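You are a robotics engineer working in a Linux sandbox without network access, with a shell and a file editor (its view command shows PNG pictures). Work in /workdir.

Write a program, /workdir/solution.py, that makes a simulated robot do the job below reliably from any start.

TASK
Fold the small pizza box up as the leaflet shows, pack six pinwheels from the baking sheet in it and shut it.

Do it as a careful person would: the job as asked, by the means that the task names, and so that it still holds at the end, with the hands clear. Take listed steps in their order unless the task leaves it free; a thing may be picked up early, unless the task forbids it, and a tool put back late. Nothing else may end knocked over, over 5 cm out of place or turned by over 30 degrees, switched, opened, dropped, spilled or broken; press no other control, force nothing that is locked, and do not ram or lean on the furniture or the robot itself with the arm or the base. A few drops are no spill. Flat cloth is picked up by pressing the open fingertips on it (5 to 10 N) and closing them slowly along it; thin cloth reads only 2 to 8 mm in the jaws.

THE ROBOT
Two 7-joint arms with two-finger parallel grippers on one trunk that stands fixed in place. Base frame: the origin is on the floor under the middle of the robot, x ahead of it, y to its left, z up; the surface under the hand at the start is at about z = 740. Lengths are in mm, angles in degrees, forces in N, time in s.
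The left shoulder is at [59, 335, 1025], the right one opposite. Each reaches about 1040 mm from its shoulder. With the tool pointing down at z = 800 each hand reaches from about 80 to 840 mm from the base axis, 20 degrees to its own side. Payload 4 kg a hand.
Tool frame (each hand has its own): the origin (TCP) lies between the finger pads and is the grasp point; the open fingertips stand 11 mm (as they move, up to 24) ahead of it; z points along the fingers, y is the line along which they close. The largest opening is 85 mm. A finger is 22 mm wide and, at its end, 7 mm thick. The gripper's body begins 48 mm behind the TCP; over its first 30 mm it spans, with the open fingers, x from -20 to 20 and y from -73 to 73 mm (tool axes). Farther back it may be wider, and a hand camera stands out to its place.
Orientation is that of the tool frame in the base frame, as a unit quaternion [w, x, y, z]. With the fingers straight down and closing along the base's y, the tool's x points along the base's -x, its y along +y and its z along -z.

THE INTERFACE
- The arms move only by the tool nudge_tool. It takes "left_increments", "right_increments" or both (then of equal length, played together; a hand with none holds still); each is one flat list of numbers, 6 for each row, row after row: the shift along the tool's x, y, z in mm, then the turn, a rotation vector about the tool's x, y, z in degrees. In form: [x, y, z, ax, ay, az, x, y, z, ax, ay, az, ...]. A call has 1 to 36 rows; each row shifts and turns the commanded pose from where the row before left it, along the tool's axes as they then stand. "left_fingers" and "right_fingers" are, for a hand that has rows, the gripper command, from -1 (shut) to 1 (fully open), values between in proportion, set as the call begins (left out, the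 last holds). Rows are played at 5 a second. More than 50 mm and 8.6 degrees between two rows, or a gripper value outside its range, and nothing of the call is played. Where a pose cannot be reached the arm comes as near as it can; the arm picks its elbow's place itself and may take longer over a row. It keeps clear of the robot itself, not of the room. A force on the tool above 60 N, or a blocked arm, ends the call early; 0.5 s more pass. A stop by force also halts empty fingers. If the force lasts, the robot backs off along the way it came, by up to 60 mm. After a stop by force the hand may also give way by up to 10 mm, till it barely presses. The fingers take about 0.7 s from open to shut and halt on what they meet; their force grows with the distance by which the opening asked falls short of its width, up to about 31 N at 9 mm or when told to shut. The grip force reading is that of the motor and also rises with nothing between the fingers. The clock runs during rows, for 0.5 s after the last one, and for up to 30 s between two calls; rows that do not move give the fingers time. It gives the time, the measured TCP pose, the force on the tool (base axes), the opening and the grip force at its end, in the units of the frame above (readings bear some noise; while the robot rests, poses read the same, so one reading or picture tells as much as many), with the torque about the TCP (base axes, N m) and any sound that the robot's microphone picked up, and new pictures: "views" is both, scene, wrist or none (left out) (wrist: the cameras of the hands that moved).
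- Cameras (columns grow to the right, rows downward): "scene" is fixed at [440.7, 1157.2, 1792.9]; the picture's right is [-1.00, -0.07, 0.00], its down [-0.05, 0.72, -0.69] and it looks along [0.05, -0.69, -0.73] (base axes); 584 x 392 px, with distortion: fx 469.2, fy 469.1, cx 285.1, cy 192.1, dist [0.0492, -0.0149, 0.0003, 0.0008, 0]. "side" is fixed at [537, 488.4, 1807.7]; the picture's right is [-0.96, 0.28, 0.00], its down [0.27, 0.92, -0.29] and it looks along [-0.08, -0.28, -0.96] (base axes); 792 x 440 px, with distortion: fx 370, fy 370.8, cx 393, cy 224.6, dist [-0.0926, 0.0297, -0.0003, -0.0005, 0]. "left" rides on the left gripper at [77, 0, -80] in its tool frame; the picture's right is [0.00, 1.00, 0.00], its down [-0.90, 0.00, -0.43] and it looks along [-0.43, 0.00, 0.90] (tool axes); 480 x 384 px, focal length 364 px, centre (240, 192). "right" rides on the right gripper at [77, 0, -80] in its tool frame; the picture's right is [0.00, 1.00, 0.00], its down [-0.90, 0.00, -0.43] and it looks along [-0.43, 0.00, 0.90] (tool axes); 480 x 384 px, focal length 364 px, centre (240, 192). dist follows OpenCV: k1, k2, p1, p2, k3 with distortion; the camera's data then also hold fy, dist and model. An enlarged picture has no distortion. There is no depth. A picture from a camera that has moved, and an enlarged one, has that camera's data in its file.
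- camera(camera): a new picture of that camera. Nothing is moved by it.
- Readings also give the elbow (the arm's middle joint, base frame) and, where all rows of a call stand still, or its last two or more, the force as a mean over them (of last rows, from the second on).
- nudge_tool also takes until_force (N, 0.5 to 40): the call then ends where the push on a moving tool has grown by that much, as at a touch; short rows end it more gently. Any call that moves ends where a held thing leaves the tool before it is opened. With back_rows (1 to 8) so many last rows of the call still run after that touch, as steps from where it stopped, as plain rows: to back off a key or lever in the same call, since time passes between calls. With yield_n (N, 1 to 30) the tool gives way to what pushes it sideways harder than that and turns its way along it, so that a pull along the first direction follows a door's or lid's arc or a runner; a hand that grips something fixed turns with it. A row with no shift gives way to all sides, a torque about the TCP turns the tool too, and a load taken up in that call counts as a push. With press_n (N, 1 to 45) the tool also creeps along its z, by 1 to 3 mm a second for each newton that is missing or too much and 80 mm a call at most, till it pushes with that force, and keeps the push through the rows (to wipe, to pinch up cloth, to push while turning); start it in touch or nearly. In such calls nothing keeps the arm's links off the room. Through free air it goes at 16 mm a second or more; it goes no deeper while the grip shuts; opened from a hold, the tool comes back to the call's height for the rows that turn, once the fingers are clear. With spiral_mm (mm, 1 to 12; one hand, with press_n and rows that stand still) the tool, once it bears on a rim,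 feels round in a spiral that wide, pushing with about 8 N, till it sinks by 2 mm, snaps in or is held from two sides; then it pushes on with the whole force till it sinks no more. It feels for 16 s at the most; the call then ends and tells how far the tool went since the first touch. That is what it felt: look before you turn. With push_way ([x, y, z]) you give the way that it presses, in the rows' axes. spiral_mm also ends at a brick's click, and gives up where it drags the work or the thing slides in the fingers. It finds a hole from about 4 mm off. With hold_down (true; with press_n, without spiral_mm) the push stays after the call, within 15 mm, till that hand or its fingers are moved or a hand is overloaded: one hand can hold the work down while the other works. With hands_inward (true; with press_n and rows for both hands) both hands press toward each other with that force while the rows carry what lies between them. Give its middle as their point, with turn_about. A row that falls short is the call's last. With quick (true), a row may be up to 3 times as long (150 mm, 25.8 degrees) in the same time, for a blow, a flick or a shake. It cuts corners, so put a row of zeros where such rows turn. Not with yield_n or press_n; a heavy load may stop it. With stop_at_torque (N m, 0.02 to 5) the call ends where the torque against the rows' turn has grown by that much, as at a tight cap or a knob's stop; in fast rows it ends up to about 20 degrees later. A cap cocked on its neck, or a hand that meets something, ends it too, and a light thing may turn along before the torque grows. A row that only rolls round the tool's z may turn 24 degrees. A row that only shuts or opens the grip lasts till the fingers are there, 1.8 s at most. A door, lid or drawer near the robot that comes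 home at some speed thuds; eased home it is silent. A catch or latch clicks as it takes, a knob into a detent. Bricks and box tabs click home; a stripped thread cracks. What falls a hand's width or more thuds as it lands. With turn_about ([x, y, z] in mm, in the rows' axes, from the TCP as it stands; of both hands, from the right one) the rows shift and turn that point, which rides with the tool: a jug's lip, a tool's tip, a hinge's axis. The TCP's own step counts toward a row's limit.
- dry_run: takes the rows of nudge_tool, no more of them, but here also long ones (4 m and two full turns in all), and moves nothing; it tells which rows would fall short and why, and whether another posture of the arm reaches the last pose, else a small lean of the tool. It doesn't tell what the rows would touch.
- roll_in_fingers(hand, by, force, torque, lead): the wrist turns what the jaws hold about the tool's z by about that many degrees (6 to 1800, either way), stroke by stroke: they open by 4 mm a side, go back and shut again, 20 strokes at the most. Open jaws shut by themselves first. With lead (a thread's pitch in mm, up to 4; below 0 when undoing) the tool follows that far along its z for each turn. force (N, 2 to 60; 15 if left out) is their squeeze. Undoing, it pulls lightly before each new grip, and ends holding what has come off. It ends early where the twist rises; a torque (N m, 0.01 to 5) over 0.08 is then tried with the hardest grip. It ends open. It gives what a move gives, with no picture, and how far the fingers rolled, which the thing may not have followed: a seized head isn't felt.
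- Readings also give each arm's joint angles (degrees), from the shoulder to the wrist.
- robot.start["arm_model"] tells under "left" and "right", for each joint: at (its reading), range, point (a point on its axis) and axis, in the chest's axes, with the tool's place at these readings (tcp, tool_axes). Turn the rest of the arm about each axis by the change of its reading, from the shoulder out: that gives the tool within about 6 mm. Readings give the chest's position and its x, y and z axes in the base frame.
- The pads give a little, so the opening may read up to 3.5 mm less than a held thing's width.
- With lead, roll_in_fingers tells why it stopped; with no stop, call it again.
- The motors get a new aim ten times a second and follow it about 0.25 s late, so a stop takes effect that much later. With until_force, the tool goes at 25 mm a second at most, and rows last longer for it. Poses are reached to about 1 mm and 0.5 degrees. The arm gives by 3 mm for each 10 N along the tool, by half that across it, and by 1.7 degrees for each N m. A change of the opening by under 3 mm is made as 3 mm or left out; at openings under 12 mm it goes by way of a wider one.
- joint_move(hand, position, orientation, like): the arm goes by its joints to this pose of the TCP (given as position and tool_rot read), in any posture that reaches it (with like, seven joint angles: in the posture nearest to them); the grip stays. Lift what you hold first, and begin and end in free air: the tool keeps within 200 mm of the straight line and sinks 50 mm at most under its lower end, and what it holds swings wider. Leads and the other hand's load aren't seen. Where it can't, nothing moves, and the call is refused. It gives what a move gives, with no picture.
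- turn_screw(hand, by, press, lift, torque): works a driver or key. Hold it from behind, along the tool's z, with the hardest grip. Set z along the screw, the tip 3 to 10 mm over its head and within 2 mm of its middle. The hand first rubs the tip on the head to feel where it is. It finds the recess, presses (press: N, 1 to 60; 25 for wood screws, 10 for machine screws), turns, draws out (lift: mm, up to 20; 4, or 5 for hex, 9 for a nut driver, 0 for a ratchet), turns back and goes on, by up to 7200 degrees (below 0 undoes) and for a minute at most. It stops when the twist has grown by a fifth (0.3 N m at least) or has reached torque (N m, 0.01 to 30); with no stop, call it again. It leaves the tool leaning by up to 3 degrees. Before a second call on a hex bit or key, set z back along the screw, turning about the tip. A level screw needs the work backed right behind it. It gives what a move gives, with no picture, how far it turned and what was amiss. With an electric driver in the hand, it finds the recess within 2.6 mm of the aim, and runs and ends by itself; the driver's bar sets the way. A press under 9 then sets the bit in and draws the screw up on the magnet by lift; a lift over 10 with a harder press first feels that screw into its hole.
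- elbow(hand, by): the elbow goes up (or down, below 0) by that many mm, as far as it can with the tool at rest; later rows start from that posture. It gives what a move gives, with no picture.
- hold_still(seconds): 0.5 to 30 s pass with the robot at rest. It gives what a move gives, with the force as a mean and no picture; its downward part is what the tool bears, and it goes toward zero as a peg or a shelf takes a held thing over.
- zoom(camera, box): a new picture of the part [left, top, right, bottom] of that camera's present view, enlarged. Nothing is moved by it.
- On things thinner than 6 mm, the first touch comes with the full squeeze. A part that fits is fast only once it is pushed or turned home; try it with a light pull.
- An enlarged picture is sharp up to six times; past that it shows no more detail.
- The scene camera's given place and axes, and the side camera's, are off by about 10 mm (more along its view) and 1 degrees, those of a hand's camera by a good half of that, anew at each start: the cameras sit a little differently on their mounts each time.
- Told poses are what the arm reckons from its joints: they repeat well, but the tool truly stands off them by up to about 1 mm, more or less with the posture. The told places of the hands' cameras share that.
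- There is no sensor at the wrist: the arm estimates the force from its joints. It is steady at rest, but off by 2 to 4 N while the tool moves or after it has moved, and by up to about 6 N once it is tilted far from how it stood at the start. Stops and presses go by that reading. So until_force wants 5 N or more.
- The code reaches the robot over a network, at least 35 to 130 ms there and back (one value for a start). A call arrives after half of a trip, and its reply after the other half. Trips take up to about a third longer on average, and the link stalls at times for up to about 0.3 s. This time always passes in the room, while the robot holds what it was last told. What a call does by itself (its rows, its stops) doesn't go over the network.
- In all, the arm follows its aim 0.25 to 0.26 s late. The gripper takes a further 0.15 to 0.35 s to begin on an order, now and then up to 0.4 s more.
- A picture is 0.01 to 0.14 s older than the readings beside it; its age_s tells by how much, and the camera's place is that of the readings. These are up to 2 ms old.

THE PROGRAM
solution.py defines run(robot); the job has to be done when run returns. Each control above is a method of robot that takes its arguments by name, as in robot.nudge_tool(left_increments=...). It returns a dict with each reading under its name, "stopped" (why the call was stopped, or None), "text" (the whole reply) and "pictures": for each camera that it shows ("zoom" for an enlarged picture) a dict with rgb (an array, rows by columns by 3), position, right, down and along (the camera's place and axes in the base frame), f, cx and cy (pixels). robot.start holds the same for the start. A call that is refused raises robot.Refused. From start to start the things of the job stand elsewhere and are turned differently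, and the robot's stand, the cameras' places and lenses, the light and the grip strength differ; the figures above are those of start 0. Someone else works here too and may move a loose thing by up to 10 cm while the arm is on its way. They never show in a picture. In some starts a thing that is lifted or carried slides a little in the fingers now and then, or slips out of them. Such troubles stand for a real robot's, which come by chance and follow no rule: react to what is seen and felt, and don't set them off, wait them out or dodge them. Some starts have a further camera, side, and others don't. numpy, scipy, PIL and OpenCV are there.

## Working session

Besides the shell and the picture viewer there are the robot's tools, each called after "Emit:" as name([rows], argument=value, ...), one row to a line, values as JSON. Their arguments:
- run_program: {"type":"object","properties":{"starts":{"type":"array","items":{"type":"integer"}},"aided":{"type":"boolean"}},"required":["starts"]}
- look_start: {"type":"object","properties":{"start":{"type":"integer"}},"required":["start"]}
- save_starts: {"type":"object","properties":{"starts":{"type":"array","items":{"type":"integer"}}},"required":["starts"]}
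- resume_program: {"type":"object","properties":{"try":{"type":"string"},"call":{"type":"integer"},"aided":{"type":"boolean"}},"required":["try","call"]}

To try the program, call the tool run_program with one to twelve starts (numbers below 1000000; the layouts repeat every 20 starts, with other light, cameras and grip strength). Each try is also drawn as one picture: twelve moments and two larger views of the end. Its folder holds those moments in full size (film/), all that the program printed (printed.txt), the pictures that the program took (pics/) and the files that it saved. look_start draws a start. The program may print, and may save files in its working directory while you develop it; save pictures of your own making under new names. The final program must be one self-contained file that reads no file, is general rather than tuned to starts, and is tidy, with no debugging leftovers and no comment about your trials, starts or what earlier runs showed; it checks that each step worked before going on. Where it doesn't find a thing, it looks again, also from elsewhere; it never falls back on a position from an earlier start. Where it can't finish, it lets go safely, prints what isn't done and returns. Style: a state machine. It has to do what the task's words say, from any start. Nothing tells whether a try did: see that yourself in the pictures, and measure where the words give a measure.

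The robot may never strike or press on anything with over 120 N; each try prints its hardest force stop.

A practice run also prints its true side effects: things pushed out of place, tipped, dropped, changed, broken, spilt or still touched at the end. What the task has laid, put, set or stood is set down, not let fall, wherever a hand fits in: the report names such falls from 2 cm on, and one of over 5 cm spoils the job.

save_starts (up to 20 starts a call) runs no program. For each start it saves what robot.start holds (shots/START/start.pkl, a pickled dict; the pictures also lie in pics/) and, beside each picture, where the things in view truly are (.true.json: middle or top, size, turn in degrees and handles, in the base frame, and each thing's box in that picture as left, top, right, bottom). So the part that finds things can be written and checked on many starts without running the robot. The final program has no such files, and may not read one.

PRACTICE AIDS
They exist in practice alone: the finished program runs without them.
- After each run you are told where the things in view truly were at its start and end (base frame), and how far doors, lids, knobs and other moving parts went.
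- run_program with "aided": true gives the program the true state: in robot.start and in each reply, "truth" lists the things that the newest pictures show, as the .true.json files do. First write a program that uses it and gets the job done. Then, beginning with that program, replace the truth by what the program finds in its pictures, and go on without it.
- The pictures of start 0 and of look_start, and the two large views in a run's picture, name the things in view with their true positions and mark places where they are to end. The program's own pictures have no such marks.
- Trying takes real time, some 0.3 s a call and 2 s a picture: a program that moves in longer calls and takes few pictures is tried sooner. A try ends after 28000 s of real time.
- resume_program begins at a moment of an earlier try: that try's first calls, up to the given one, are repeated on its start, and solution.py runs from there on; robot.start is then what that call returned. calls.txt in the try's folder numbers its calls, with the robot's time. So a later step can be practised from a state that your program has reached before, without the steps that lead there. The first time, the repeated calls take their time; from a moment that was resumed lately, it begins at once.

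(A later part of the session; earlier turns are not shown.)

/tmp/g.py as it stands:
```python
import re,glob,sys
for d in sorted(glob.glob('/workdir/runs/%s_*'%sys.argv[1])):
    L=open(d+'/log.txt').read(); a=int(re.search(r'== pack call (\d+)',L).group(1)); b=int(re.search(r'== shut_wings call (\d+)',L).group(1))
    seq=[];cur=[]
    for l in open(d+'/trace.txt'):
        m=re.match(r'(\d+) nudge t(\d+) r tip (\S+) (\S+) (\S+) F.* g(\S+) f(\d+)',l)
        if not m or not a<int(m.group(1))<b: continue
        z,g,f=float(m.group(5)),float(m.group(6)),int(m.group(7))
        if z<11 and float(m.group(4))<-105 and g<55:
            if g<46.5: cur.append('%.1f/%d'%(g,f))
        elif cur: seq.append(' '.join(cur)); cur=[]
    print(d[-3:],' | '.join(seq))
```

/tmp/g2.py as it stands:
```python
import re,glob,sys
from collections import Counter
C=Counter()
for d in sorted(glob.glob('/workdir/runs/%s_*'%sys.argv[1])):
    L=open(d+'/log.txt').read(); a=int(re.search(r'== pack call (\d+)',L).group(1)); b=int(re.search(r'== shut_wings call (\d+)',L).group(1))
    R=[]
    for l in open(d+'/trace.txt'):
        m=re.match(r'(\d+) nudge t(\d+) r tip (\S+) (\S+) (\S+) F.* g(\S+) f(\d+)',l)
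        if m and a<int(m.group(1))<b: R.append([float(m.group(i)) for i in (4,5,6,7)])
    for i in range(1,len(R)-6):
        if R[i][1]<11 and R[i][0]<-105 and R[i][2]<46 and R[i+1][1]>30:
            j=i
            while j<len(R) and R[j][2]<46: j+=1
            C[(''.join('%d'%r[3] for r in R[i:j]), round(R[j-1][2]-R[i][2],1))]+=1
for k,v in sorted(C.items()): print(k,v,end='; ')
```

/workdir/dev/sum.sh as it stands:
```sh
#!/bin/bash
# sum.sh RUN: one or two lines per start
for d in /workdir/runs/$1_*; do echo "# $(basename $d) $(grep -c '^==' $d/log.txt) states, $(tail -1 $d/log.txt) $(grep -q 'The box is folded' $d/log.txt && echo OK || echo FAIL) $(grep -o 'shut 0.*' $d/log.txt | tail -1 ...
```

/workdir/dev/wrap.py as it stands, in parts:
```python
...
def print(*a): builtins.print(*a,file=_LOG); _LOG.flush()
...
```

Emit:
run_program(starts=[114,115,116,117,118,119,120,121,130,123], aided=true)

```text
start 114: the program ran to its end; ended at 1004 s after 589 calls; force stops 0; side effects: none; picture: runs/087_start114/film.png
truly, at the start (base frame, mm): small pizza box middle [420.0, 247.0, 741.0], turned 2.0 degrees; pinwheel middle [505.0, -125.0, 755.0], turned 83.0 degrees; small pizza box inside top [420.0, 249.0, 743.0], turned 2.0 degrees; pinwheel middle [426.0, -109.0, 755.0], turned -57.0 degrees; pinwheel middle [568.0, -217.0, 755.0], turned -4.0 degrees; pinwheel middle [489.0, -201.0, 755.0], turned -111.0 degrees; pinwheel middle [411.0, -185.0, 755.0], turned 0.0 degrees; pinwheel middle [583.0, -140.0, 755.0], turned -122.0 degrees; small pizza box right front ear middle [546.0, 125.0, 741.0], turned to -0.0 degrees (shut 90.0, open 0.0); small pizza box right side middle [541.0, 252.0, 741.0], turned to 0.0 degrees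 (shut 90.0, open 0.0); small pizza box front wall middle [425.0, 121.0, 741.0], turned to -0.0 degrees (shut 90.0, open 0.0); small pizza box wall top middle [426.0, 93.0, 741.0], turned to -0.0 degrees (shut 90.0, open 0.0); pizza box leaflet middle [726.0, 262.0, 873.0], turned -101.0 degrees; small pizza box inner wall middle [428.0, 66.0, 741.0], turned to 0.0 degrees (shut 90.0, open 0.0); small pizza box right back ear middle [535.0, 378.0, 741.0], turned to 0.0 degrees (shut 90.0, open 0.0); small pizza box left front ear middle [304.0, 115.0, 741.0], turned to -0.0 degrees (shut 90.0, open 0.0)
truly, at the end (base frame, mm): small pizza box middle [406.0, 138.0, 741.0], turned -3.0 degrees; pinwheel middle [462.0, 174.0, 754.0], turned 83.0 degrees; small pizza box inside top [406.0, 139.0, 743.0], turned -3.0 degrees; pinwheel middle [406.0, 178.0, 754.0], turned -123.0 degrees; pinwheel middle [352.0, 181.0, 754.0], turned 34.0 degrees; pinwheel middle [456.0, 104.0, 754.0], turned -2.0 degrees; pinwheel middle [400.0, 109.0, 754.0], turned -110.0 degrees; pinwheel middle [348.0, 113.0, 754.0], turned -4.0 degrees; baking sheet middle [497.0, -163.0, 744.0], turned -101.0 degrees; small pizza box wall top middle [400.0, 39.0, 791.0], turned to 87.7 degrees (shut 90.0, open 0.0); small pizza box front wall middle [400.0, 36.0, 766.0], turned to 89.4 degrees (shut 90.0, open 0.0); small pizza box inner wall middle [401.0, 43.0, 767.0], turned to 91.5 degrees (shut 90.0, open 0.0); small pizza box left front ear middle [333.0, 43.0, 766.0], turned to 89.6 degrees (shut 90.0, open 0.0); small pizza box lid flap middle [401.0, 47.0, 765.0], turned to 88.4 degrees (shut 90.0, open 0.0); small pizza box right front ear middle [468.0, 35.0, 766.0], turned to 89.6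 degrees (shut 90.0, open 0.0); small pizza box back wall middle [412.0, 239.0, 766.0], turned to 89.8 degrees (shut 90.0, open 0.0)
truly, parts that move: small pizza box right front ear turns from 90 (shut) to 0 (open) degrees: -0 at the start, -17.7 to 136.1 on the way, 89.6 at the end; small pizza box right side turns from 90 (shut) to 0 (open) degrees: 0 at the start, 0 to 142.5 on the way, 89.3 at the end; small pizza box front wall turns from 90 (shut) to 0 (open) degrees: -0 at the start, -0.1 to 90.6 on the way, 89.4 at the end; small pizza box wall top turns from 90 (shut) to 0 (open) degrees: -0 at the start, -0 to 98.6 on the way, 87.7 at the end; small pizza box inner wall turns from 90 (shut) to 0 (open) degrees: 0 at the start, 0 to 110.8 on the way, 91.5 at the end; small pizza box right back ear turns from 90 (shut) to 0 (open) degrees: 0 at the start, -17.6 to 147.5 on the way, 89.6 at the end; small pizza box left front ear turns from 90 (shut) to 0 (open) degrees: -0 at the start, -12.8 to 137.1 on the way, 89.6 at the end; small pizza box left side turns from 90 (shut) to 0 (open) degrees: 0 at the start, 0 to 140.7 on the way, 89.3 at the end

start 115: the program ran to its end; ended at 1064 s after 610 calls; force stops 0; side effects: none; picture: runs/087_start115/film.png
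truly, at the start (base frame, mm): small pizza box middle [395.0, 308.0, 741.0], turned -28.0 degrees; pinwheel middle [453.0, -199.0, 755.0], turned 94.0 degrees; small pizza box inside top [396.0, 309.0, 743.0], turned -28.0 degrees; pinwheel middle [567.0, -62.0, 755.0], turned -145.0 degrees; pinwheel middle [526.0, -166.0, 755.0], turned -62.0 degrees; pinwheel middle [421.0, -128.0, 755.0], turned -148.0 degrees; pinwheel middle [599.0, -133.0, 755.0], turned 159.0 degrees; pinwheel middle [494.0, -95.0, 755.0], turned 105.0 degrees; small pizza box right side middle [502.0, 250.0, 741.0], turned to 0.0 degrees (shut 90.0, open 0.0); baking sheet middle [510.0, -131.0, 744.0], turned 114.0 degrees; small pizza box right front ear middle [441.0, 138.0, 741.0], turned to -0.0 degrees (shut 90.0, open 0.0); small pizza box front wall middle [335.0, 196.0, 741.0], turned to -0.0 degrees (shut 90.0, open 0.0); small pizza box right back ear middle [562.0, 360.0, 741.0], turned to 0.0 degrees (shut 90.0, open 0.0); small pizza box wall top middle [322.0, 172.0, 741.0], turned to -0.0 degrees (shut 90.0, open 0.0); pizza box leaflet middle [801.0, 205.0, 873.0], turned -85.0 degrees; small pizza box inner wall middle [309.0, 148.0, 741.0], turned to 0.0 degrees (shut 90.0, open 0.0)
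truly, at the end (base frame, mm): small pizza box middle [448.0, 120.0, 741.0], turned -3.0 degrees; pinwheel middle [505.0, 158.0, 754.0], turned 104.0 degrees; small pizza box inside top [448.0, 122.0, 743.0], turned -3.0 degrees; pinwheel middle [451.0, 161.0, 754.0], turned -145.0 degrees; pinwheel middle [394.0, 162.0, 754.0], turned 158.0 degrees; pinwheel middle [503.0, 90.0, 754.0], turned -148.0 degrees; pinwheel middle [445.0, 91.0, 754.0], turned -62.0 degrees; pinwheel middle [391.0, 95.0, 754.0], turned 94.0 degrees; baking sheet middle [510.0, -131.0, 744.0], turned 114.0 degrees; small pizza box wall top middle [444.0, 22.0, 791.0], turned to 87.3 degrees (shut 90.0, open 0.0); small pizza box front wall middle [444.0, 19.0, 766.0], turned to 89.4 degrees (shut 90.0, open 0.0); small pizza box inner wall middle [444.0, 26.0, 767.0], turned to 91.8 degrees (shut 90.0, open 0.0); small pizza box left front ear middle [376.0, 25.0, 766.0], turned to 89.6 degrees (shut 90.0, open 0.0); small pizza box lid flap middle [444.0, 29.0, 765.0], turned to 88.6 degrees (shut 90.0, open 0.0); small pizza box right front ear middle [511.0, 19.0, 766.0], turned to 89.6 degrees (shut 90.0, open 0.0); small pizza box back wall middle [453.0, 222.0, 766.0], turned to 90.1 degrees (shut 90.0, open 0.0)
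truly, parts that move: small pizza box right side turns from 90 (shut) to 0 (open) degrees: 0 at the start, 0 to 140.4 on the way, 89.3 at the end; small pizza box right front ear turns from 90 (shut) to 0 (open) degrees: -0 at the start, -12.1 to 135.5 on the way, 89.6 at the end; small pizza box front wall turns from 90 (shut) to 0 (open) degrees: -0 at the start, -0.1 to 90.6 on the way, 89.4 at the end; small pizza box right back ear turns from 90 (shut) to 0 (open) degrees: 0 at the start, -12.1 to 150.6 on the way, 89.6 at the end; small pizza box wall top turns from 90 (shut) to 0 (open) degrees: -0 at the start, -0 to 98.3 on the way, 87.3 at the end; small pizza box inner wall turns from 90 (shut) to 0 (open) degrees: 0 at the start, 0 to 110.1 on the way, 91.8 at the end; small pizza box left front ear turns from 90 (shut) to 0 (open) degrees: -0 at the start, -14 to 134.8 on the way, 89.6 at the end; small pizza box left side turns from 90 (shut) to 0 (open) degrees: 0 at the start, 0 to 141.3 on the way, 89.4 at the end

start 116: the program ran to its end; ended at 1060 s after 597 calls; force stops 0; side effects: none; picture: runs/087_start116/film.png
truly, at the start (base frame, mm): small pizza box middle [397.0, 259.0, 741.0], turned 13.0 degrees; pinwheel middle [541.0, -100.0, 755.0], turned 34.0 degrees; small pizza box inside top [396.0, 261.0, 743.0], turned 13.0 degrees; pinwheel middle [434.0, -69.0, 755.0], turned -49.0 degrees; pinwheel middle [501.0, -30.0, 755.0], turned -105.0 degrees; pinwheel middle [514.0, -208.0, 755.0], turned -52.0 degrees; pinwheel middle [474.0, -138.0, 755.0], turned -160.0 degrees; pinwheel middle [581.0, -169.0, 755.0], turned -171.0 degrees; small pizza box right front ear middle [543.0, 163.0, 741.0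], turned to -0.0 degrees (shut 90.0, open 0.0); small pizza box front wall middle [425.0, 136.0, 741.0], turned to -0.0 degrees (shut 90.0, open 0.0); small pizza box wall top middle [431.0, 109.0, 741.0], turned to -0.0 degrees (shut 90.0, open 0.0); small pizza box inner wall middle [438.0, 83.0, 741.0], turned to 0.0 degrees (shut 90.0, open 0.0); small pizza box right side middle [515.0, 287.0, 741.0], turned to 0.0 degrees (shut 90.0, open 0.0); box of yellow cornmeal middle [835.0, -230.0, 825.0], turned -100.0 degrees; baking sheet middle [508.0, -119.0, 744.0], turned -150.0 degrees; pizza box leaflet middle [711.0, 352.0, 873.0], turned -90.0 degrees
truly, at the end (base frame, mm): small pizza box middle [424.0, 148.0, 741.0], turned 1.0 degrees; pinwheel middle [478.0, 188.0, 754.0], turned -105.0 degrees; small pizza box inside top [424.0, 149.0, 743.0], turned 1.0 degrees; pinwheel middle [424.0, 186.0, 754.0], turned -50.0 degrees; pinwheel middle [369.0, 186.0, 754.0], turned 33.0 degrees; pinwheel middle [482.0, 119.0, 754.0], turned -160.0 degrees; pinwheel middle [426.0, 118.0, 754.0], turned -172.0 degrees; pinwheel middle [370.0, 118.0, 754.0], turned -52.0 degrees; baking sheet middle [508.0, -119.0, 744.0], turned -150.0 degrees; small pizza box wall top middle [426.0, 49.0, 791.0], turned to 88.9 degrees (shut 90.0, open 0.0); small pizza box front wall middle [426.0, 46.0, 766.0], turned to 89.4 degrees (shut 90.0, open 0.0); small pizza box left front ear middle [359.0, 48.0, 766.0], turned to 89.6 degrees (shut 90.0, open 0.0); small pizza box inner wall middle [426.0, 53.0, 767.0], turned to 90.2 degrees (shut 90.0, open 0.0); small pizza box lid flap middle [426.0, 57.0, 764.0], turned to 87.5 degrees (shut 90.0, open 0.0); small pizza box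 right front ear middle [493.0, 51.0, 766.0], turned to 89.6 degrees (shut 90.0, open 0.0); small pizza box back wall middle [422.0, 250.0, 766.0], turned to 89.3 degrees (shut 90.0, open 0.0)
truly, parts that move: small pizza box right front ear turns from 90 (shut) to 0 (open) degrees: -0 at the start, -16.4 to 136.1 on the way, 89.6 at the end; small pizza box front wall turns from 90 (shut) to 0 (open) degrees: -0 at the start, -0.1 to 90.6 on the way, 89.4 at the end; small pizza box wall top turns from 90 (shut) to 0 (open) degrees: -0 at the start, -0 to 102.9 on the way, 88.9 at the end; small pizza box inner wall turns from 90 (shut) to 0 (open) degrees: 0 at the start, 0 to 110.2 on the way, 90.2 at the end; small pizza box right side turns from 90 (shut) to 0 (open) degrees: 0 at the start, 0 to 142 on the way, 89.8 at the end; small pizza box left front ear turns from 90 (shut) to 0 (open) degrees: -0 at the start, -18.3 to 137.9 on the way, 89.6 at the end; small pizza box left side turns from 90 (shut) to 0 (open) degrees: 0 at the start, 0 to 142.7 on the way, 89.5 at the end; small pizza box lid turns from 90 (shut) to 0 (open) degrees: 0 at the start, -6.5 to 92.6 on the way, 92.6 at the end

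start 117: the program ran to its end; ended at 1032 s after 574 calls; force stops 0; side effects: none; picture: runs/087_start117/film.png
truly, at the start (base frame, mm): small pizza box middle [401.0, 255.0, 741.0], turned 2.0 degrees; pinwheel middle [447.0, -149.0, 755.0], turned 122.0 degrees; small pizza box inside top [401.0, 256.0, 743.0], turned 2.0 degrees; pinwheel middle [307.0, -38.0, 755.0], turned 175.0 degrees; pinwheel middle [369.0, -132.0, 755.0], turned -98.0 degrees; pinwheel middle [464.0, -73.0, 755.0], turned 179.0 degrees; pinwheel middle [291.0, -114.0, 755.0], turned 57.0 degrees; pinwheel middle [386.0, -55.0, 755.0], turned 68.0 degrees; small pizza box right side middle [522.0, 258.0, 741.0], turned to 0.0 degrees (shut 90.0, open 0.0); small pizza box right front ear middle [526.0, 131.0, 741.0], turned to -0.0 degrees (shut 90.0, open 0.0); pizza box leaflet middle [712.0, 305.0, 873.0], turned -101.0 degrees; small pizza box front wall middle [405.0, 128.0, 741.0], turned to -0.0 degrees (shut 90.0, open 0.0); small pizza box wall top middle [406.0, 100.0, 741.0], turned to -0.0 degrees (shut 90.0, open 0.0); small pizza box right back ear middle [518.0, 384.0, 741.0], turned to 0.0 degrees (shut 90.0, open 0.0); small pizza box inner wall middle [407.0, 73.0, 741.0], turned to 0.0 degrees (shut 90.0, open 0.0); baking sheet middle [377.0, -93.0, 744.0], turned 78.0 degrees
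truly, at the end (base frame, mm): small pizza box middle [392.0, 130.0, 741.0], turned 2.0 degrees; pinwheel middle [444.0, 172.0, 754.0], turned 69.0 degrees; small pizza box inside top [392.0, 132.0, 743.0], turned 2.0 degrees; pinwheel middle [389.0, 171.0, 754.0], turned 176.0 degrees; pinwheel middle [333.0, 168.0, 754.0], turned 180.0 degrees; pinwheel middle [447.0, 102.0, 754.0], turned 57.0 degrees; pinwheel middle [390.0, 101.0, 754.0], turned -99.0 degrees; pinwheel middle [336.0, 98.0, 754.0], turned 123.0 degrees; baking sheet middle [377.0, -93.0, 744.0], turned 78.0 degrees; small pizza box wall top middle [396.0, 31.0, 791.0], turned to 89.5 degrees (shut 90.0, open 0.0); small pizza box front wall middle [396.0, 28.0, 766.0], turned to 89.4 degrees (shut 90.0, open 0.0); small pizza box left front ear middle [328.0, 29.0, 766.0], turned to 89.6 degrees (shut 90.0, open 0.0); small pizza box inner wall middle [395.0, 35.0, 766.0], turned to 89.7 degrees (shut 90.0, open 0.0); small pizza box lid flap middle [395.0, 39.0, 765.0], turned to 88.5 degrees (shut 90.0, open 0.0); small pizza box right front ear middle [463.0, 34.0, 766.0], turned to 89.6 degrees (shut 90.0, open 0.0); small pizza box back wall middle [388.0, 231.0, 766.0], turned to 89.7 degrees (shut 90.0, open 0.0)
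truly, parts that move: small pizza box right side turns from 90 (shut) to 0 (open) degrees: 0 at the start, 0 to 141 on the way, 89.5 at the end; small pizza box right front ear turns from 90 (shut) to 0 (open) degrees: -0 at the start, -13.5 to 138.3 on the way, 89.6 at the end; small pizza box front wall turns from 90 (shut) to 0 (open) degrees: -0 at the start, -0.1 to 90.6 on the way, 89.4 at the end; small pizza box wall top turns from 90 (shut) to 0 (open) degrees: -0 at the start, -0 to 102 on the way, 89.5 at the end; small pizza box right back ear turns from 90 (shut) to 0 (open) degrees: 0 at the start, -13.5 to 147.5 on the way, 89.6 at the end; small pizza box inner wall turns from 90 (shut) to 0 (open) degrees: 0 at the start, -0.1 to 110.6 on the way, 89.7 at the end; small pizza box back wall turns from 90 (shut) to 0 (open) degrees: -0 at the start, -0 to 90.3 on the way, 89.7 at the end; small pizza box left front ear turns from 90 (shut) to 0 (open) degrees: -0 at the start, -17.8 to 136.4 on the way, 89.6 at the end

start 118: the program ran to its end; ended at 1007 s after 562 calls; force stops 0; side effects: none; picture: runs/087_start118/film.png
truly, at the start (base frame, mm): small pizza box middle [377.0, 213.0, 741.0], turned -7.0 degrees; pinwheel middle [490.0, -216.0, 755.0], turned -122.0 degrees; small pizza box inside top [377.0, 214.0, 743.0], turned -7.0 degrees; pinwheel middle [594.0, -175.0, 755.0], turned -133.0 degrees; pinwheel middle [520.0, -144.0, 755.0], turned 71.0 degrees; pinwheel middle [564.0, -247.0, 755.0], turned -15.0 degrees; pinwheel middle [416.0, -185.0, 755.0], turned -12.0 degrees; pinwheel middle [446.0, -113.0, 755.0], turned -68.0 degrees; small pizza box right side middle [497.0, 198.0, 741.0],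 turned to 0.0 degrees (shut 90.0, open 0.0); small pizza box right front ear middle [482.0, 72.0, 741.0], turned to -0.0 degrees (shut 90.0, open 0.0); pizza box leaflet middle [735.0, 269.0, 873.0], turned -85.0 degrees; small pizza box right back ear middle [512.0, 323.0, 741.0], turned to 0.0 degrees (shut 90.0, open 0.0); baking sheet middle [505.0, -180.0, 744.0], turned -113.0 degrees; small pizza box front wall middle [362.0, 87.0, 741.0], turned to -0.0 degrees (shut 90.0, open 0.0); small pizza box wall top middle [359.0, 59.0, 741.0], turned to -0.0 degrees (shut 90.0, open 0.0); small pizza box back wall middle [392.0, 338.0, 741.0], turned to -0.0 degrees (shut 90.0, open 0.0)
truly, at the end (base frame, mm): small pizza box middle [429.0, 113.0, 741.0], turned 2.0 degrees; pinwheel middle [481.0, 154.0, 754.0], turned -68.0 degrees; small pizza box inside top [429.0, 115.0, 743.0], turned 2.0 degrees; pinwheel middle [424.0, 151.0, 754.0], turned 72.0 degrees; pinwheel middle [371.0, 151.0, 754.0], turned -133.0 degrees; pinwheel middle [484.0, 85.0, 754.0], turned -12.0 degrees; pinwheel middle [428.0, 84.0, 754.0], turned -123.0 degrees; pinwheel middle [373.0, 81.0, 754.0], turned -15.0 degrees; baking sheet middle [505.0, -180.0, 744.0], turned -113.0 degrees; small pizza box wall top middle [433.0, 15.0, 791.0], turned to 86.2 degrees (shut 90.0, open 0.0); small pizza box front wall middle [433.0, 12.0, 766.0], turned to 89.4 degrees (shut 90.0, open 0.0); small pizza box left front ear middle [365.0, 12.0, 766.0], turned to 89.6 degrees (shut 90.0, open 0.0); small pizza box inner wall middle [433.0, 19.0, 767.0], turned to 92.9 degrees (shut 90.0, open 0.0); small pizza box lid flap middle [433.0, 22.0, 765.0], turned to 89.0 degrees (shut 90.0,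 open 0.0); small pizza box right front ear middle [500.0, 18.0, 766.0], turned to 89.6 degrees (shut 90.0, open 0.0); small pizza box back wall middle [425.0, 215.0, 766.0], turned to 90.2 degrees (shut 90.0, open 0.0)
truly, parts that move: small pizza box right side turns from 90 (shut) to 0 (open) degrees: 0 at the start, 0 to 141.8 on the way, 89.2 at the end; small pizza box right front ear turns from 90 (shut) to 0 (open) degrees: -0 at the start, -15.5 to 135.4 on the way, 89.6 at the end; small pizza box right back ear turns from 90 (shut) to 0 (open) degrees: 0 at the start, -15.3 to 148 on the way, 89.7 at the end; small pizza box front wall turns from 90 (shut) to 0 (open) degrees: -0 at the start, -0.1 to 90.6 on the way, 89.4 at the end; small pizza box wall top turns from 90 (shut) to 0 (open) degrees: -0 at the start, -0 to 98.1 on the way, 86.2 at the end; small pizza box back wall turns from 90 (shut) to 0 (open) degrees: -0 at the start, -0 to 90.5 on the way, 90.2 at the end; small pizza box inner wall turns from 90 (shut) to 0 (open) degrees: 0 at the start, -0.1 to 111.4 on the way, 92.9 at the end; small pizza box left front ear turns from 90 (shut) to 0 (open) degrees: -0 at the start, -18 to 134.6 on the way, 89.6 at the end

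start 119: the program ran to its end; ended at 979 s after 555 calls; force stops 0; side effects: none; picture: runs/087_start119/film.png
truly, at the start (base frame, mm): small pizza box middle [440.0, 217.0, 741.0], turned -1.0 degrees; pinwheel middle [506.0, -181.0, 755.0], turned 138.0 degrees; small pizza box inside top [440.0, 219.0, 743.0], turned -1.0 degrees; pinwheel middle [501.0, -103.0, 755.0], turned -165.0 degrees; pinwheel middle [341.0, -113.0, 755.0], turned -169.0 degrees; pinwheel middle [421.0, -108.0, 755.0], turned 84.0 degrees; pinwheel middle [426.0, -186.0, 755.0], turned -82.0 degrees; pinwheel middle [346.0, -191.0, 755.0], turned 73.0 degrees; small pizza box front wall middle [437.0, 91.0, 741.0], turned to -0.0 degrees (shut 90.0, open 0.0); small pizza box wall top middle [437.0, 63.0, 741.0], turned to -0.0 degrees (shut 90.0, open 0.0); small pizza box inner wall middle [436.0, 36.0, 741.0], turned to 0.0 degrees (shut 90.0, open 0.0); baking sheet middle [423.0, -147.0, 744.0], turned 94.0 degrees; small pizza box right front ear middle [558.0, 88.0, 741.0], turned to -0.0 degrees (shut 90.0, open 0.0); small pizza box left front ear middle [316.0, 92.0, 741.0], turned to -0.0 degrees (shut 90.0, open 0.0); small pizza box right side middle [561.0, 215.0, 741.0], turned to 0.0 degrees (shut 90.0, open 0.0); small pizza box left side middle [318.0, 219.0, 741.0], turned to 0.0 degrees (shut 90.0, open 0.0)
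truly, at the end (base frame, mm): small pizza box middle [435.0, 112.0, 741.0], turned -1.0 degrees; pinwheel middle [491.0, 147.0, 754.0], turned -165.0 degrees; small pizza box inside top [435.0, 114.0, 743.0], turned -1.0 degrees; pinwheel middle [435.0, 148.0, 754.0], turned 84.0 degrees; pinwheel middle [381.0, 150.0, 754.0], turned -169.0 degrees; pinwheel middle [489.0, 78.0, 754.0], turned 139.0 degrees; pinwheel middle [435.0, 79.0, 754.0], turned -82.0 degrees; pinwheel middle [379.0, 79.0, 754.0], turned 73.0 degrees; baking sheet middle [423.0, -147.0, 744.0], turned 94.0 degrees; small pizza box wall top middle [433.0, 14.0, 791.0], turned to 87.0 degrees (shut 90.0, open 0.0); small pizza box front wall middle [433.0, 10.0, 766.0], turned to 89.4 degrees (shut 90.0, open 0.0); small pizza box inner wall middle [433.0, 18.0, 767.0], turned to 92.2 degrees (shut 90.0, open 0.0); small pizza box left front ear middle [365.0, 15.0, 766.0], turned to 89.6 degrees (shut 90.0, open 0.0); small pizza box lid flap middle [433.0, 21.0, 765.0], turned to 88.9 degrees (shut 90.0, open 0.0); small pizza box right front ear middle [500.0, 12.0, 766.0], turned to 89.6 degrees (shut 90.0, open 0.0); small pizza box back wall middle [438.0, 214.0, 766.0], turned to 90.3 degrees (shut 90.0, open 0.0)
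truly, parts that move: small pizza box front wall turns from 90 (shut) to 0 (open) degrees: -0 at the start, -0.1 to 90.6 on the way, 89.4 at the end; small pizza box wall top turns from 90 (shut) to 0 (open) degrees: -0 at the start, -0 to 98 on the way, 87 at the end; small pizza box inner wall turns from 90 (shut) to 0 (open) degrees: 0 at the start, -1 to 110.5 on the way, 92.2 at the end; small pizza box right front ear turns from 90 (shut) to 0 (open) degrees: -0 at the start, -8.5 to 134.9 on the way, 89.6 at the end; small pizza box left front ear turns from 90 (shut) to 0 (open) degrees: -0 at the start, -20.6 to 134.3 on the way, 89.6 at the end; small pizza box right side turns from 90 (shut) to 0 (open) degrees: 0 at the start, 0 to 138.6 on the way, 89.2 at the end; small pizza box left side turns from 90 (shut) to 0 (open) degrees: 0 at the start, 0 to 143.5 on the way, 89.3 at the end; small pizza box back wall turns from 90 (shut) to 0 (open) degrees: -0 at the start, -0 to 90.5 on the way, 90.3 at the end

start 120: the program ran to its end; ended at 1047 s after 585 calls; force stops 0; side effects: none; picture: runs/087_start120/film.png
truly, at the start (base frame, mm): small pizza box middle [429.0, 259.0, 741.0], turned 9.0 degrees; pinwheel middle [538.0, -51.0, 755.0], turned 8.0 degrees; small pizza box inside top [429.0, 261.0, 743.0], turned 9.0 degrees; pinwheel middle [683.0, -154.0, 755.0], turned 129.0 degrees; pinwheel middle [614.0, -191.0, 755.0], turned 73.0 degrees; pinwheel middle [645.0, -84.0, 755.0], turned 19.0 degrees; pinwheel middle [607.0, -14.0, 755.0], turned 126.0 degrees; pinwheel middle [576.0, -121.0, 755.0], turned -148.0 degrees; small pizza box right side middle [549.0, 277.0, 741.0], turned to 0.0 degrees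 (shut 90.0, open 0.0); small pizza box right back ear middle [530.0, 402.0, 741.0], turned to 0.0 degrees (shut 90.0, open 0.0); small pizza box back wall middle [410.0, 384.0, 741.0], turned to -0.0 degrees (shut 90.0, open 0.0); small pizza box right front ear middle [568.0, 151.0, 741.0], turned to -0.0 degrees (shut 90.0, open 0.0); small pizza box front wall middle [448.0, 134.0, 741.0], turned to -0.0 degrees (shut 90.0, open 0.0); small pizza box wall top middle [453.0, 107.0, 741.0], turned to -0.0 degrees (shut 90.0, open 0.0); small pizza box left side middle [310.0, 241.0, 741.0], turned to 0.0 degrees (shut 90.0, open 0.0); small pizza box inner wall middle [457.0, 79.0, 741.0], turned to 0.0 degrees (shut 90.0, open 0.0)
truly, at the end (base frame, mm): small pizza box middle [466.0, 129.0, 741.0], turned 1.0 degrees; pinwheel middle [521.0, 170.0, 754.0], turned -150.0 degrees; small pizza box inside top [466.0, 131.0, 743.0], turned 1.0 degrees; pinwheel middle [465.0, 169.0, 754.0], turned 124.0 degrees; pinwheel middle [411.0, 167.0, 754.0], turned 4.0 degrees; pinwheel middle [523.0, 101.0, 754.0], turned 18.0 degrees; pinwheel middle [467.0, 100.0, 754.0], turned 128.0 degrees; pinwheel middle [414.0, 98.0, 754.0], turned 72.0 degrees; small pizza box wall top middle [467.0, 31.0, 791.0], turned to 87.7 degrees (shut 90.0, open 0.0); baking sheet middle [611.0, -103.0, 744.0], turned 28.0 degrees; small pizza box front wall middle [468.0, 28.0, 766.0], turned to 89.4 degrees (shut 90.0, open 0.0); small pizza box left front ear middle [400.0, 30.0, 766.0], turned to 89.6 degrees (shut 90.0, open 0.0); small pizza box inner wall middle [467.0, 35.0, 767.0], turned to 91.5 degrees (shut 90.0, open 0.0); small pizza box lid flap middle [467.0, 38.0, 765.0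], turned to 89.0 degrees (shut 90.0, open 0.0); small pizza box right front ear middle [535.0, 32.0, 766.0], turned to 89.6 degrees (shut 90.0, open 0.0); small pizza box back wall middle [464.0, 231.0, 766.0], turned to 90.3 degrees (shut 90.0, open 0.0)
truly, parts that move: small pizza box right side turns from 90 (shut) to 0 (open) degrees: 0 at the start, 0 to 139.3 on the way, 89.1 at the end; small pizza box right back ear turns from 90 (shut) to 0 (open) degrees: 0 at the start, -9.9 to 149.7 on the way, 89.8 at the end; small pizza box back wall turns from 90 (shut) to 0 (open) degrees: -0 at the start, -0 to 90.5 on the way, 90.3 at the end; small pizza box right front ear turns from 90 (shut) to 0 (open) degrees: -0 at the start, -9.9 to 134.8 on the way, 89.6 at the end; small pizza box front wall turns from 90 (shut) to 0 (open) degrees: -0 at the start, -0 to 90.6 on the way, 89.4 at the end; small pizza box wall top turns from 90 (shut) to 0 (open) degrees: -0 at the start, -0 to 98 on the way, 87.7 at the end; small pizza box left side turns from 90 (shut) to 0 (open) degrees: 0 at the start, 0 to 141.2 on the way, 89.3 at the end; small pizza box inner wall turns from 90 (shut) to 0 (open) degrees: 0 at the start, -1.1 to 110.7 on the way, 91.5 at the end

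start 121: the program ran to its end; ended at 1064 s after 597 calls; force stops 0; side effects: none; picture: runs/087_start121/film.png
truly, at the start (base frame, mm): small pizza box middle [393.0, 225.0, 741.0], turned -10.0 degrees; pinwheel middle [458.0, -251.0, 755.0], turned 144.0 degrees; small pizza box inside top [394.0, 226.0, 743.0], turned -10.0 degrees; pinwheel middle [501.0, -97.0, 755.0], turned -151.0 degrees; pinwheel middle [404.0, -153.0, 755.0], turned 155.0 degrees; pinwheel middle [480.0, -174.0, 755.0], turned -12.0 degrees; pinwheel middle [426.0, -76.0, 755.0], turned -95.0 degrees; pinwheel middle [383.0, -230.0, 755.0], turned -98.0 degrees; pizza box leaflet middle [698.0, 222.0, 873.0], turned -94.0 degrees; small pizza box right side middle [513.0, 203.0, 741.0], turned to 0.0 degrees (shut 90.0, open 0.0); small pizza box right back ear middle [535.0, 327.0, 741.0], turned to 0.0 degrees (shut 90.0, open 0.0); small pizza box right front ear middle [490.0, 78.0, 741.0], turned to -0.0 degrees (shut 90.0, open 0.0); baking sheet middle [442.0, -163.0, 744.0], turned 164.0 degrees; small pizza box back wall middle [416.0, 349.0, 741.0], turned to -0.0 degrees (shut 90.0, open 0.0); small pizza box front wall middle [371.0, 100.0, 741.0], turned to -0.0 degrees (shut 90.0, open 0.0); small pizza box wall top middle [366.0, 73.0, 741.0], turned to -0.0 degrees (shut 90.0, open 0.0)
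truly, at the end (base frame, mm): small pizza box middle [410.0, 169.0, 741.0], turned -4.0 degrees; pinwheel middle [467.0, 205.0, 754.0], turned -95.0 degrees; small pizza box inside top [410.0, 171.0, 743.0], turned -4.0 degrees; pinwheel middle [412.0, 209.0, 754.0], turned -151.0 degrees; pinwheel middle [357.0, 214.0, 754.0], turned 154.0 degrees; pinwheel middle [463.0, 135.0, 754.0], turned -11.0 degrees; pinwheel middle [406.0, 140.0, 754.0], turned -98.0 degrees; pinwheel middle [352.0, 144.0, 754.0], turned 144.0 degrees; baking sheet middle [442.0, -163.0, 744.0], turned 164.0 degrees; small pizza box wall top middle [402.0, 71.0, 791.0], turned to 89.6 degrees (shut 90.0, open 0.0); small pizza box front wall middle [402.0, 68.0, 766.0], turned to 89.4 degrees (shut 90.0, open 0.0); small pizza box inner wall middle [402.0, 75.0, 766.0], turned to 89.5 degrees (shut 90.0, open 0.0); small pizza box left front ear middle [335.0, 76.0, 766.0], turned to 89.6 degrees (shut 90.0, open 0.0); small pizza box lid flap middle [403.0, 78.0, 765.0], turned to 88.8 degrees (shut 90.0, open 0.0); small pizza box right front ear middle [469.0, 66.0, 766.0], turned to 89.6 degrees (shut 90.0, open 0.0); small pizza box back wall middle [418.0, 270.0, 766.0], turned to 90.2 degrees (shut 90.0, open 0.0)
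truly, parts that move: small pizza box right side turns from 90 (shut) to 0 (open) degrees: 0 at the start, 0 to 140.4 on the way, 89.4 at the end; small pizza box right back ear turns from 90 (shut) to 0 (open) degrees: 0 at the start, -12.2 to 147.6 on the way, 89.7 at the end; small pizza box right front ear turns from 90 (shut) to 0 (open) degrees: -0 at the start, -12.2 to 135.5 on the way, 89.6 at the end; small pizza box back wall turns from 90 (shut) to 0 (open) degrees: -0 at the start, -0 to 90.5 on the way, 90.2 at the end; small pizza box front wall turns from 90 (shut) to 0 (open) degrees: -0 at the start, -0.1 to 90.9 on the way, 89.4 at the end; small pizza box wall top turns from 90 (shut) to 0 (open) degrees: -0 at the start, -0 to 100.5 on the way, 89.6 at the end; small pizza box inner wall turns from 90 (shut) to 0 (open) degrees: 0 at the start, 0 to 108.9 on the way, 89.5 at the end; small pizza box left front ear turns from 90 (shut) to 0 (open) degrees: -0 at the start, -14.5 to 135.1 on the way, 89.6 at the end

start 130: the program ran to its end; ended at 1074 s after 583 calls; force stops 0; side effects: none; picture: runs/087_start130/film.png
truly, at the start (base frame, mm): small pizza box middle [487.0, 183.0, 741.0], turned 28.0 degrees; pinwheel middle [350.0, -148.0, 755.0], turned 4.0 degrees; small pizza box inside top [486.0, 184.0, 743.0], turned 28.0 degrees; pinwheel middle [416.0, -294.0, 755.0], turned 69.0 degrees; pinwheel middle [454.0, -189.0, 755.0], turned 15.0 degrees; pinwheel middle [421.0, -116.0, 755.0], turned 122.0 degrees; pinwheel middle [487.0, -262.0, 755.0], turned 125.0 degrees; pinwheel middle [383.0, -221.0, 755.0], turned -152.0 degrees; small pizza box front wall middle [547.0, 72.0, 741.0], turned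 to -0.0 degrees (shut 90.0, open 0.0); small pizza box wall top middle [560.0, 47.0, 741.0], turned to -0.0 degrees (shut 90.0, open 0.0); small pizza box inner wall middle [573.0, 23.0, 741.0], turned to 0.0 degrees (shut 90.0, open 0.0); small pizza box right side middle [593.0, 240.0, 741.0], turned to 0.0 degrees (shut 90.0, open 0.0); small pizza box right front ear middle [654.0, 128.0, 741.0], turned to -0.0 degrees (shut 90.0, open 0.0); small pizza box left side middle [380.0, 125.0, 741.0], turned to 0.0 degrees (shut 90.0, open 0.0); small pizza box left front ear middle [441.0, 13.0, 741.0], turned to -0.0 degrees (shut 90.0, open 0.0); small pizza box back wall middle [427.0, 294.0, 741.0], turned to -0.0 degrees (shut 90.0, open 0.0)
truly, at the end (base frame, mm): small pizza box middle [457.0, 116.0, 741.0], turned 3.0 degrees; pinwheel middle [509.0, 159.0, 754.0], turned 122.0 degrees; small pizza box inside top [457.0, 118.0, 743.0], turned 3.0 degrees; pinwheel middle [455.0, 156.0, 754.0], turned 3.0 degrees; pinwheel middle [399.0, 154.0, 754.0], turned 14.0 degrees; pinwheel middle [514.0, 89.0, 754.0], turned -152.0 degrees; pinwheel middle [456.0, 88.0, 754.0], turned 125.0 degrees; pinwheel middle [402.0, 84.0, 754.0], turned 69.0 degrees; baking sheet middle [418.0, -205.0, 744.0], turned 24.0 degrees; small pizza box wall top middle [462.0, 18.0, 791.0], turned to 89.9 degrees (shut 90.0, open 0.0); small pizza box front wall middle [462.0, 15.0, 766.0], turned to 89.4 degrees (shut 90.0, open 0.0); small pizza box inner wall middle [462.0, 22.0, 766.0], turned to 89.2 degrees (shut 90.0, open 0.0); small pizza box left front ear middle [395.0, 15.0, 766.0], turned to 89.6 degrees (shut 90.0, open 0.0); small pizza box lid flap middle [462.0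, 25.0, 764.0], turned to 88.5 degrees (shut 90.0, open 0.0); small pizza box back wall middle [452.0, 218.0, 766.0], turned to 90.0 degrees (shut 90.0, open 0.0); small pizza box right back ear middle [521.0, 218.0, 766.0], turned to 89.6 degrees (shut 90.0, open 0.0)
truly, parts that move: small pizza box front wall turns from 90 (shut) to 0 (open) degrees: -0 at the start, -0.1 to 90.6 on the way, 89.4 at the end; small pizza box wall top turns from 90 (shut) to 0 (open) degrees: -0 at the start, -0 to 98.7 on the way, 89.9 at the end; small pizza box inner wall turns from 90 (shut) to 0 (open) degrees: 0 at the start, 0 to 108.5 on the way, 89.2 at the end; small pizza box right side turns from 90 (shut) to 0 (open) degrees: 0 at the start, 0 to 139.4 on the way, 89.4 at the end; small pizza box right front ear turns from 90 (shut) to 0 (open) degrees: -0 at the start, -10.1 to 137.4 on the way, 89.6 at the end; small pizza box left side turns from 90 (shut) to 0 (open) degrees: 0 at the start, 0 to 142.1 on the way, 89.4 at the end; small pizza box left front ear turns from 90 (shut) to 0 (open) degrees: -0 at the start, -16.8 to 136.4 on the way, 89.6 at the end; small pizza box back wall turns from 90 (shut) to 0 (open) degrees: -0 at the start, -0 to 90.5 on the way, 90 at the end

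start 123: the program ran to its end; ended at 1008 s after 585 calls; force stops 0; side effects: none; picture: runs/087_start123/film.png
truly, at the start (base frame, mm): small pizza box middle [400.0, 273.0, 741.0], turned 16.0 degrees; pinwheel middle [489.0, -175.0, 755.0], turned 118.0 degrees; small pizza box inside top [399.0, 275.0, 743.0], turned 16.0 degrees; pinwheel middle [465.0, -99.0, 755.0], turned 8.0 degrees; pinwheel middle [442.0, -22.0, 755.0], turned 115.0 degrees; pinwheel middle [414.0, -198.0, 755.0], turned 62.0 degrees; pinwheel middle [367.0, -45.0, 755.0], turned -3.0 degrees; pinwheel middle [391.0, -122.0, 755.0], turned -159.0 degrees; small pizza box right front ear middle [551.0, 183.0, 741.0], turned to -0.0 degrees (shut 90.0, open 0.0); small pizza box front wall middle [434.0, 152.0, 741.0], turned to -0.0 degrees (shut 90.0, open 0.0); small pizza box wall top middle [441.0, 125.0, 741.0], turned to -0.0 degrees (shut 90.0, open 0.0); small pizza box inner wall middle [449.0, 99.0, 741.0], turned to 0.0 degrees (shut 90.0, open 0.0); small pizza box right side middle [516.0, 306.0, 741.0], turned to 0.0 degrees (shut 90.0, open 0.0); pizza box leaflet middle [766.0, 277.0, 873.0], turned -71.0 degrees; small pizza box left front ear middle [318.0, 118.0, 741.0], turned to -0.0 degrees (shut 90.0, open 0.0); baking sheet middle [428.0, -110.0, 744.0], turned 17.0 degrees
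truly, at the end (base frame, mm): small pizza box middle [433.0, 160.0, 741.0], turned 4.0 degrees; pinwheel middle [485.0, 204.0, 754.0], turned 114.0 degrees; small pizza box inside top [433.0, 162.0, 743.0], turned 4.0 degrees; pinwheel middle [429.0, 199.0, 754.0], turned -4.0 degrees; pinwheel middle [375.0, 195.0, 754.0], turned 6.0 degrees; pinwheel middle [492.0, 134.0, 754.0], turned -159.0 degrees; pinwheel middle [434.0, 131.0, 754.0], turned 117.0 degrees; pinwheel middle [381.0, 126.0, 754.0], turned 61.0 degrees; baking sheet middle [428.0, -110.0, 744.0], turned 17.0 degrees; small pizza box wall top middle [441.0, 62.0, 791.0], turned to 87.2 degrees (shut 90.0, open 0.0); small pizza box front wall middle [441.0, 59.0, 766.0], turned to 89.4 degrees (shut 90.0, open 0.0); small pizza box inner wall middle [441.0, 66.0, 767.0], turned to 91.9 degrees (shut 90.0, open 0.0); small pizza box left front ear middle [374.0, 57.0, 766.0], turned to 89.6 degrees (shut 90.0, open 0.0); small pizza box lid flap middle [440.0, 69.0, 765.0], turned to 89.0 degrees (shut 90.0, open 0.0); small pizza box right front ear middle [508.0, 67.0, 766.0], turned to 89.6 degrees (shut 90.0, open 0.0); small pizza box back wall middle [426.0, 262.0, 766.0], turned to 90.3 degrees (shut 90.0, open 0.0)
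truly, parts that move: small pizza box right front ear turns from 90 (shut) to 0 (open) degrees: -0 at the start, -11.3 to 135 on the way, 89.6 at the end; small pizza box front wall turns from 90 (shut) to 0 (open) degrees: -0 at the start, -0.1 to 90.6 on the way, 89.4 at the end; small pizza box wall top turns from 90 (shut) to 0 (open) degrees: -0 at the start, -0 to 98.1 on the way, 87.2 at the end; small pizza box inner wall turns from 90 (shut) to 0 (open) degrees: 0 at the start, -0.9 to 110.7 on the way, 91.9 at the end; small pizza box right side turns from 90 (shut) to 0 (open) degrees: 0 at the start, 0 to 140 on the way, 89.3 at the end; small pizza box left front ear turns from 90 (shut) to 0 (open) degrees: -0 at the start, -14.7 to 137 on the way, 89.6 at the end; small pizza box left side turns from 90 (shut) to 0 (open) degrees: 0 at the start, 0 to 141.6 on the way, 89.3 at the end; small pizza box back wall turns from 90 (shut) to 0 (open) degrees: -0 at the start, -0 to 90.5 on the way, 90.3 at the end
```

```bash
cd /workdir; dev/sum.sh 087; echo; python3 /tmp/g.py 087 | python3 -c "
import sys,re
for l in sys.stdin:
    print(l[:3],[ (p.split()[-1],len(p.split())) for p in l[4:].split('|')])"; python3 /tmp/g2.py 087; cp -r src /tmp/src_087
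```

```text
# 087_start114 16 states, end call 589 t1004 real1470 OK 0.00 LID=92/92 FLA=69/88
# 087_start115 16 states, end call 610 t1064 real1516 OK 0.00 LID=91/92 FLA=66/89
# 087_start116 16 states, end call 597 t1060 real1529 OK 0.00 LID=92/93 FLA=69/88
# 087_start117 16 states, end call 574 t1032 real1490 OK 0.00 LID=92/92 FLA=65/88
# 087_start118 16 states, end call 562 t1007 real1468 OK 0.00 LID=91/91 FLA=66/89
# 087_start119 16 states, end call 555 t979 real1449 OK 0.00 LID=92/91 FLA=68/89
# 087_start120 16 states, end call 585 t1047 real1508 OK 0.00 LID=92/91 FLA=69/89
# 087_start121 16 states, end call 597 t1064 real1514 OK 0.00 LID=92/91 FLA=69/89 NW=93/88
# 087_start123 16 states, end call 585 t1008 real1465 OK 0.00 LID=91/91 FLA=66/89
# 087_start130 16 states, end call 583 t1074 real1507 OK 0.00 LID=92/92 FLA=66/88

114 [('44.3/1', 10), ('44.3/2', 10), ('44.3/1', 3), ('43.6/2', 5), ('43.9/2', 8), ('43.6/1', 6)]
115 [('44.0/1', 11), ('44.5/2', 7), ('44.0/1', 12), ('44.5/2', 10), ('44.5/1', 6), ('44.0/2', 7)]
116 [('43.9/1', 5), ('43.7/1', 6), ('43.9/2', 14), ('44.4/1', 8), ('44.4/2', 7), ('43.9/1', 6)]
117 [('44.8/1', 3), ('44.0/2', 7), ('43.5/1', 12), ('44.0/1', 9), ('43.5/2', 8), ('44.5/2', 7)]
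118 [('44.0/1', 8), ('44.4/1', 3), ('44.0/1', 10), ('44.4/1', 3), ('44.0/1', 5), ('44.4/1', 3)]
119 [('44.8/1', 3), ('44.8/1', 3), ('44.5/2', 7), ('44.8/1', 3), ('44.0/1', 5), ('43.5/1', 5)]
120 [('44.0/2', 5), ('44.3/1', 8), ('44.0/1', 9), ('44.3/1', 4), ('44.0/1', 5), ('44.3/1', 9)]
121 [('44.8/1', 3), ('44.5/1', 15), ('44.5/0', 3), ('44.5/2', 4), ('44.5/1', 7), ('44.0/1', 14)]
123 [('44.0/1', 16), ('44.4/1', 4), ('43.6/1', 6), ('44.4/1', 9), ('44.4/1', 3), ('44.0/1', 5)]
130 [('44.6/1', 3), ('43.9/1', 5), ('44.6/2', 9), ('43.6/1', 5), ('44.6/1', 5), ('44.6/1', 5)]
('0111100', 0.0) 1; ('1000101', 0.0) 1; ('1001001', 0.0) 1; ('1011110', 0.0) 1; ('1011111', 0.0) 3; ('1012211', 0.0) 1; ('1100001', -0.3) 1; ('1100111', 0.0) 1; ('1101111', 0.0) 1; ('1110100', 0.0) 1; ('1110110', 0.0) 1; ('1111021', 0.0) 1; ('1111101', 0.0) 1; ('1111110', 0.0) 2; ('1111111', -0.5) 1; ('1111111', -0.3) 1; ('1111111', 0.0) 8; ('1111112', 0.0) 1; ('1111121', -0.4) 1; ('1111121', 0.0) 1; ('1111211', 0.0) 1; ('1111221', 0.0) 1; ('1112111', 0.0) 1; ('1121111', 0.0) 2; ('1121112', -0.2) 1; ('1121112', 0.0) 1; ('1121212', 0.0) 1; ('1122111', 0.0) 1; ('1211001', 0.0) 1; ('1211002', -0.3) 1; ('1211111', 0.0) 2; ('1211112', 0.0) 1; ('1221122', 0.0) 1; ('2110211', 0.0) 1; ('2111111', -0.3) 1; ('2111111', 0.0) 2; ('2111121', 0.0) 1; ('2111211', 0.0) 2; ('2112111', 0.0) 1; ('2112122', 0.0) 1; ('2121111', 0.0) 1; ('2121122', 0.0) 1; ('2121211', 0.0) 1; ('2211212', 0.0) 1; ('2222121', 0.0) 1; ('2222212', 0.0) 1; 
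```

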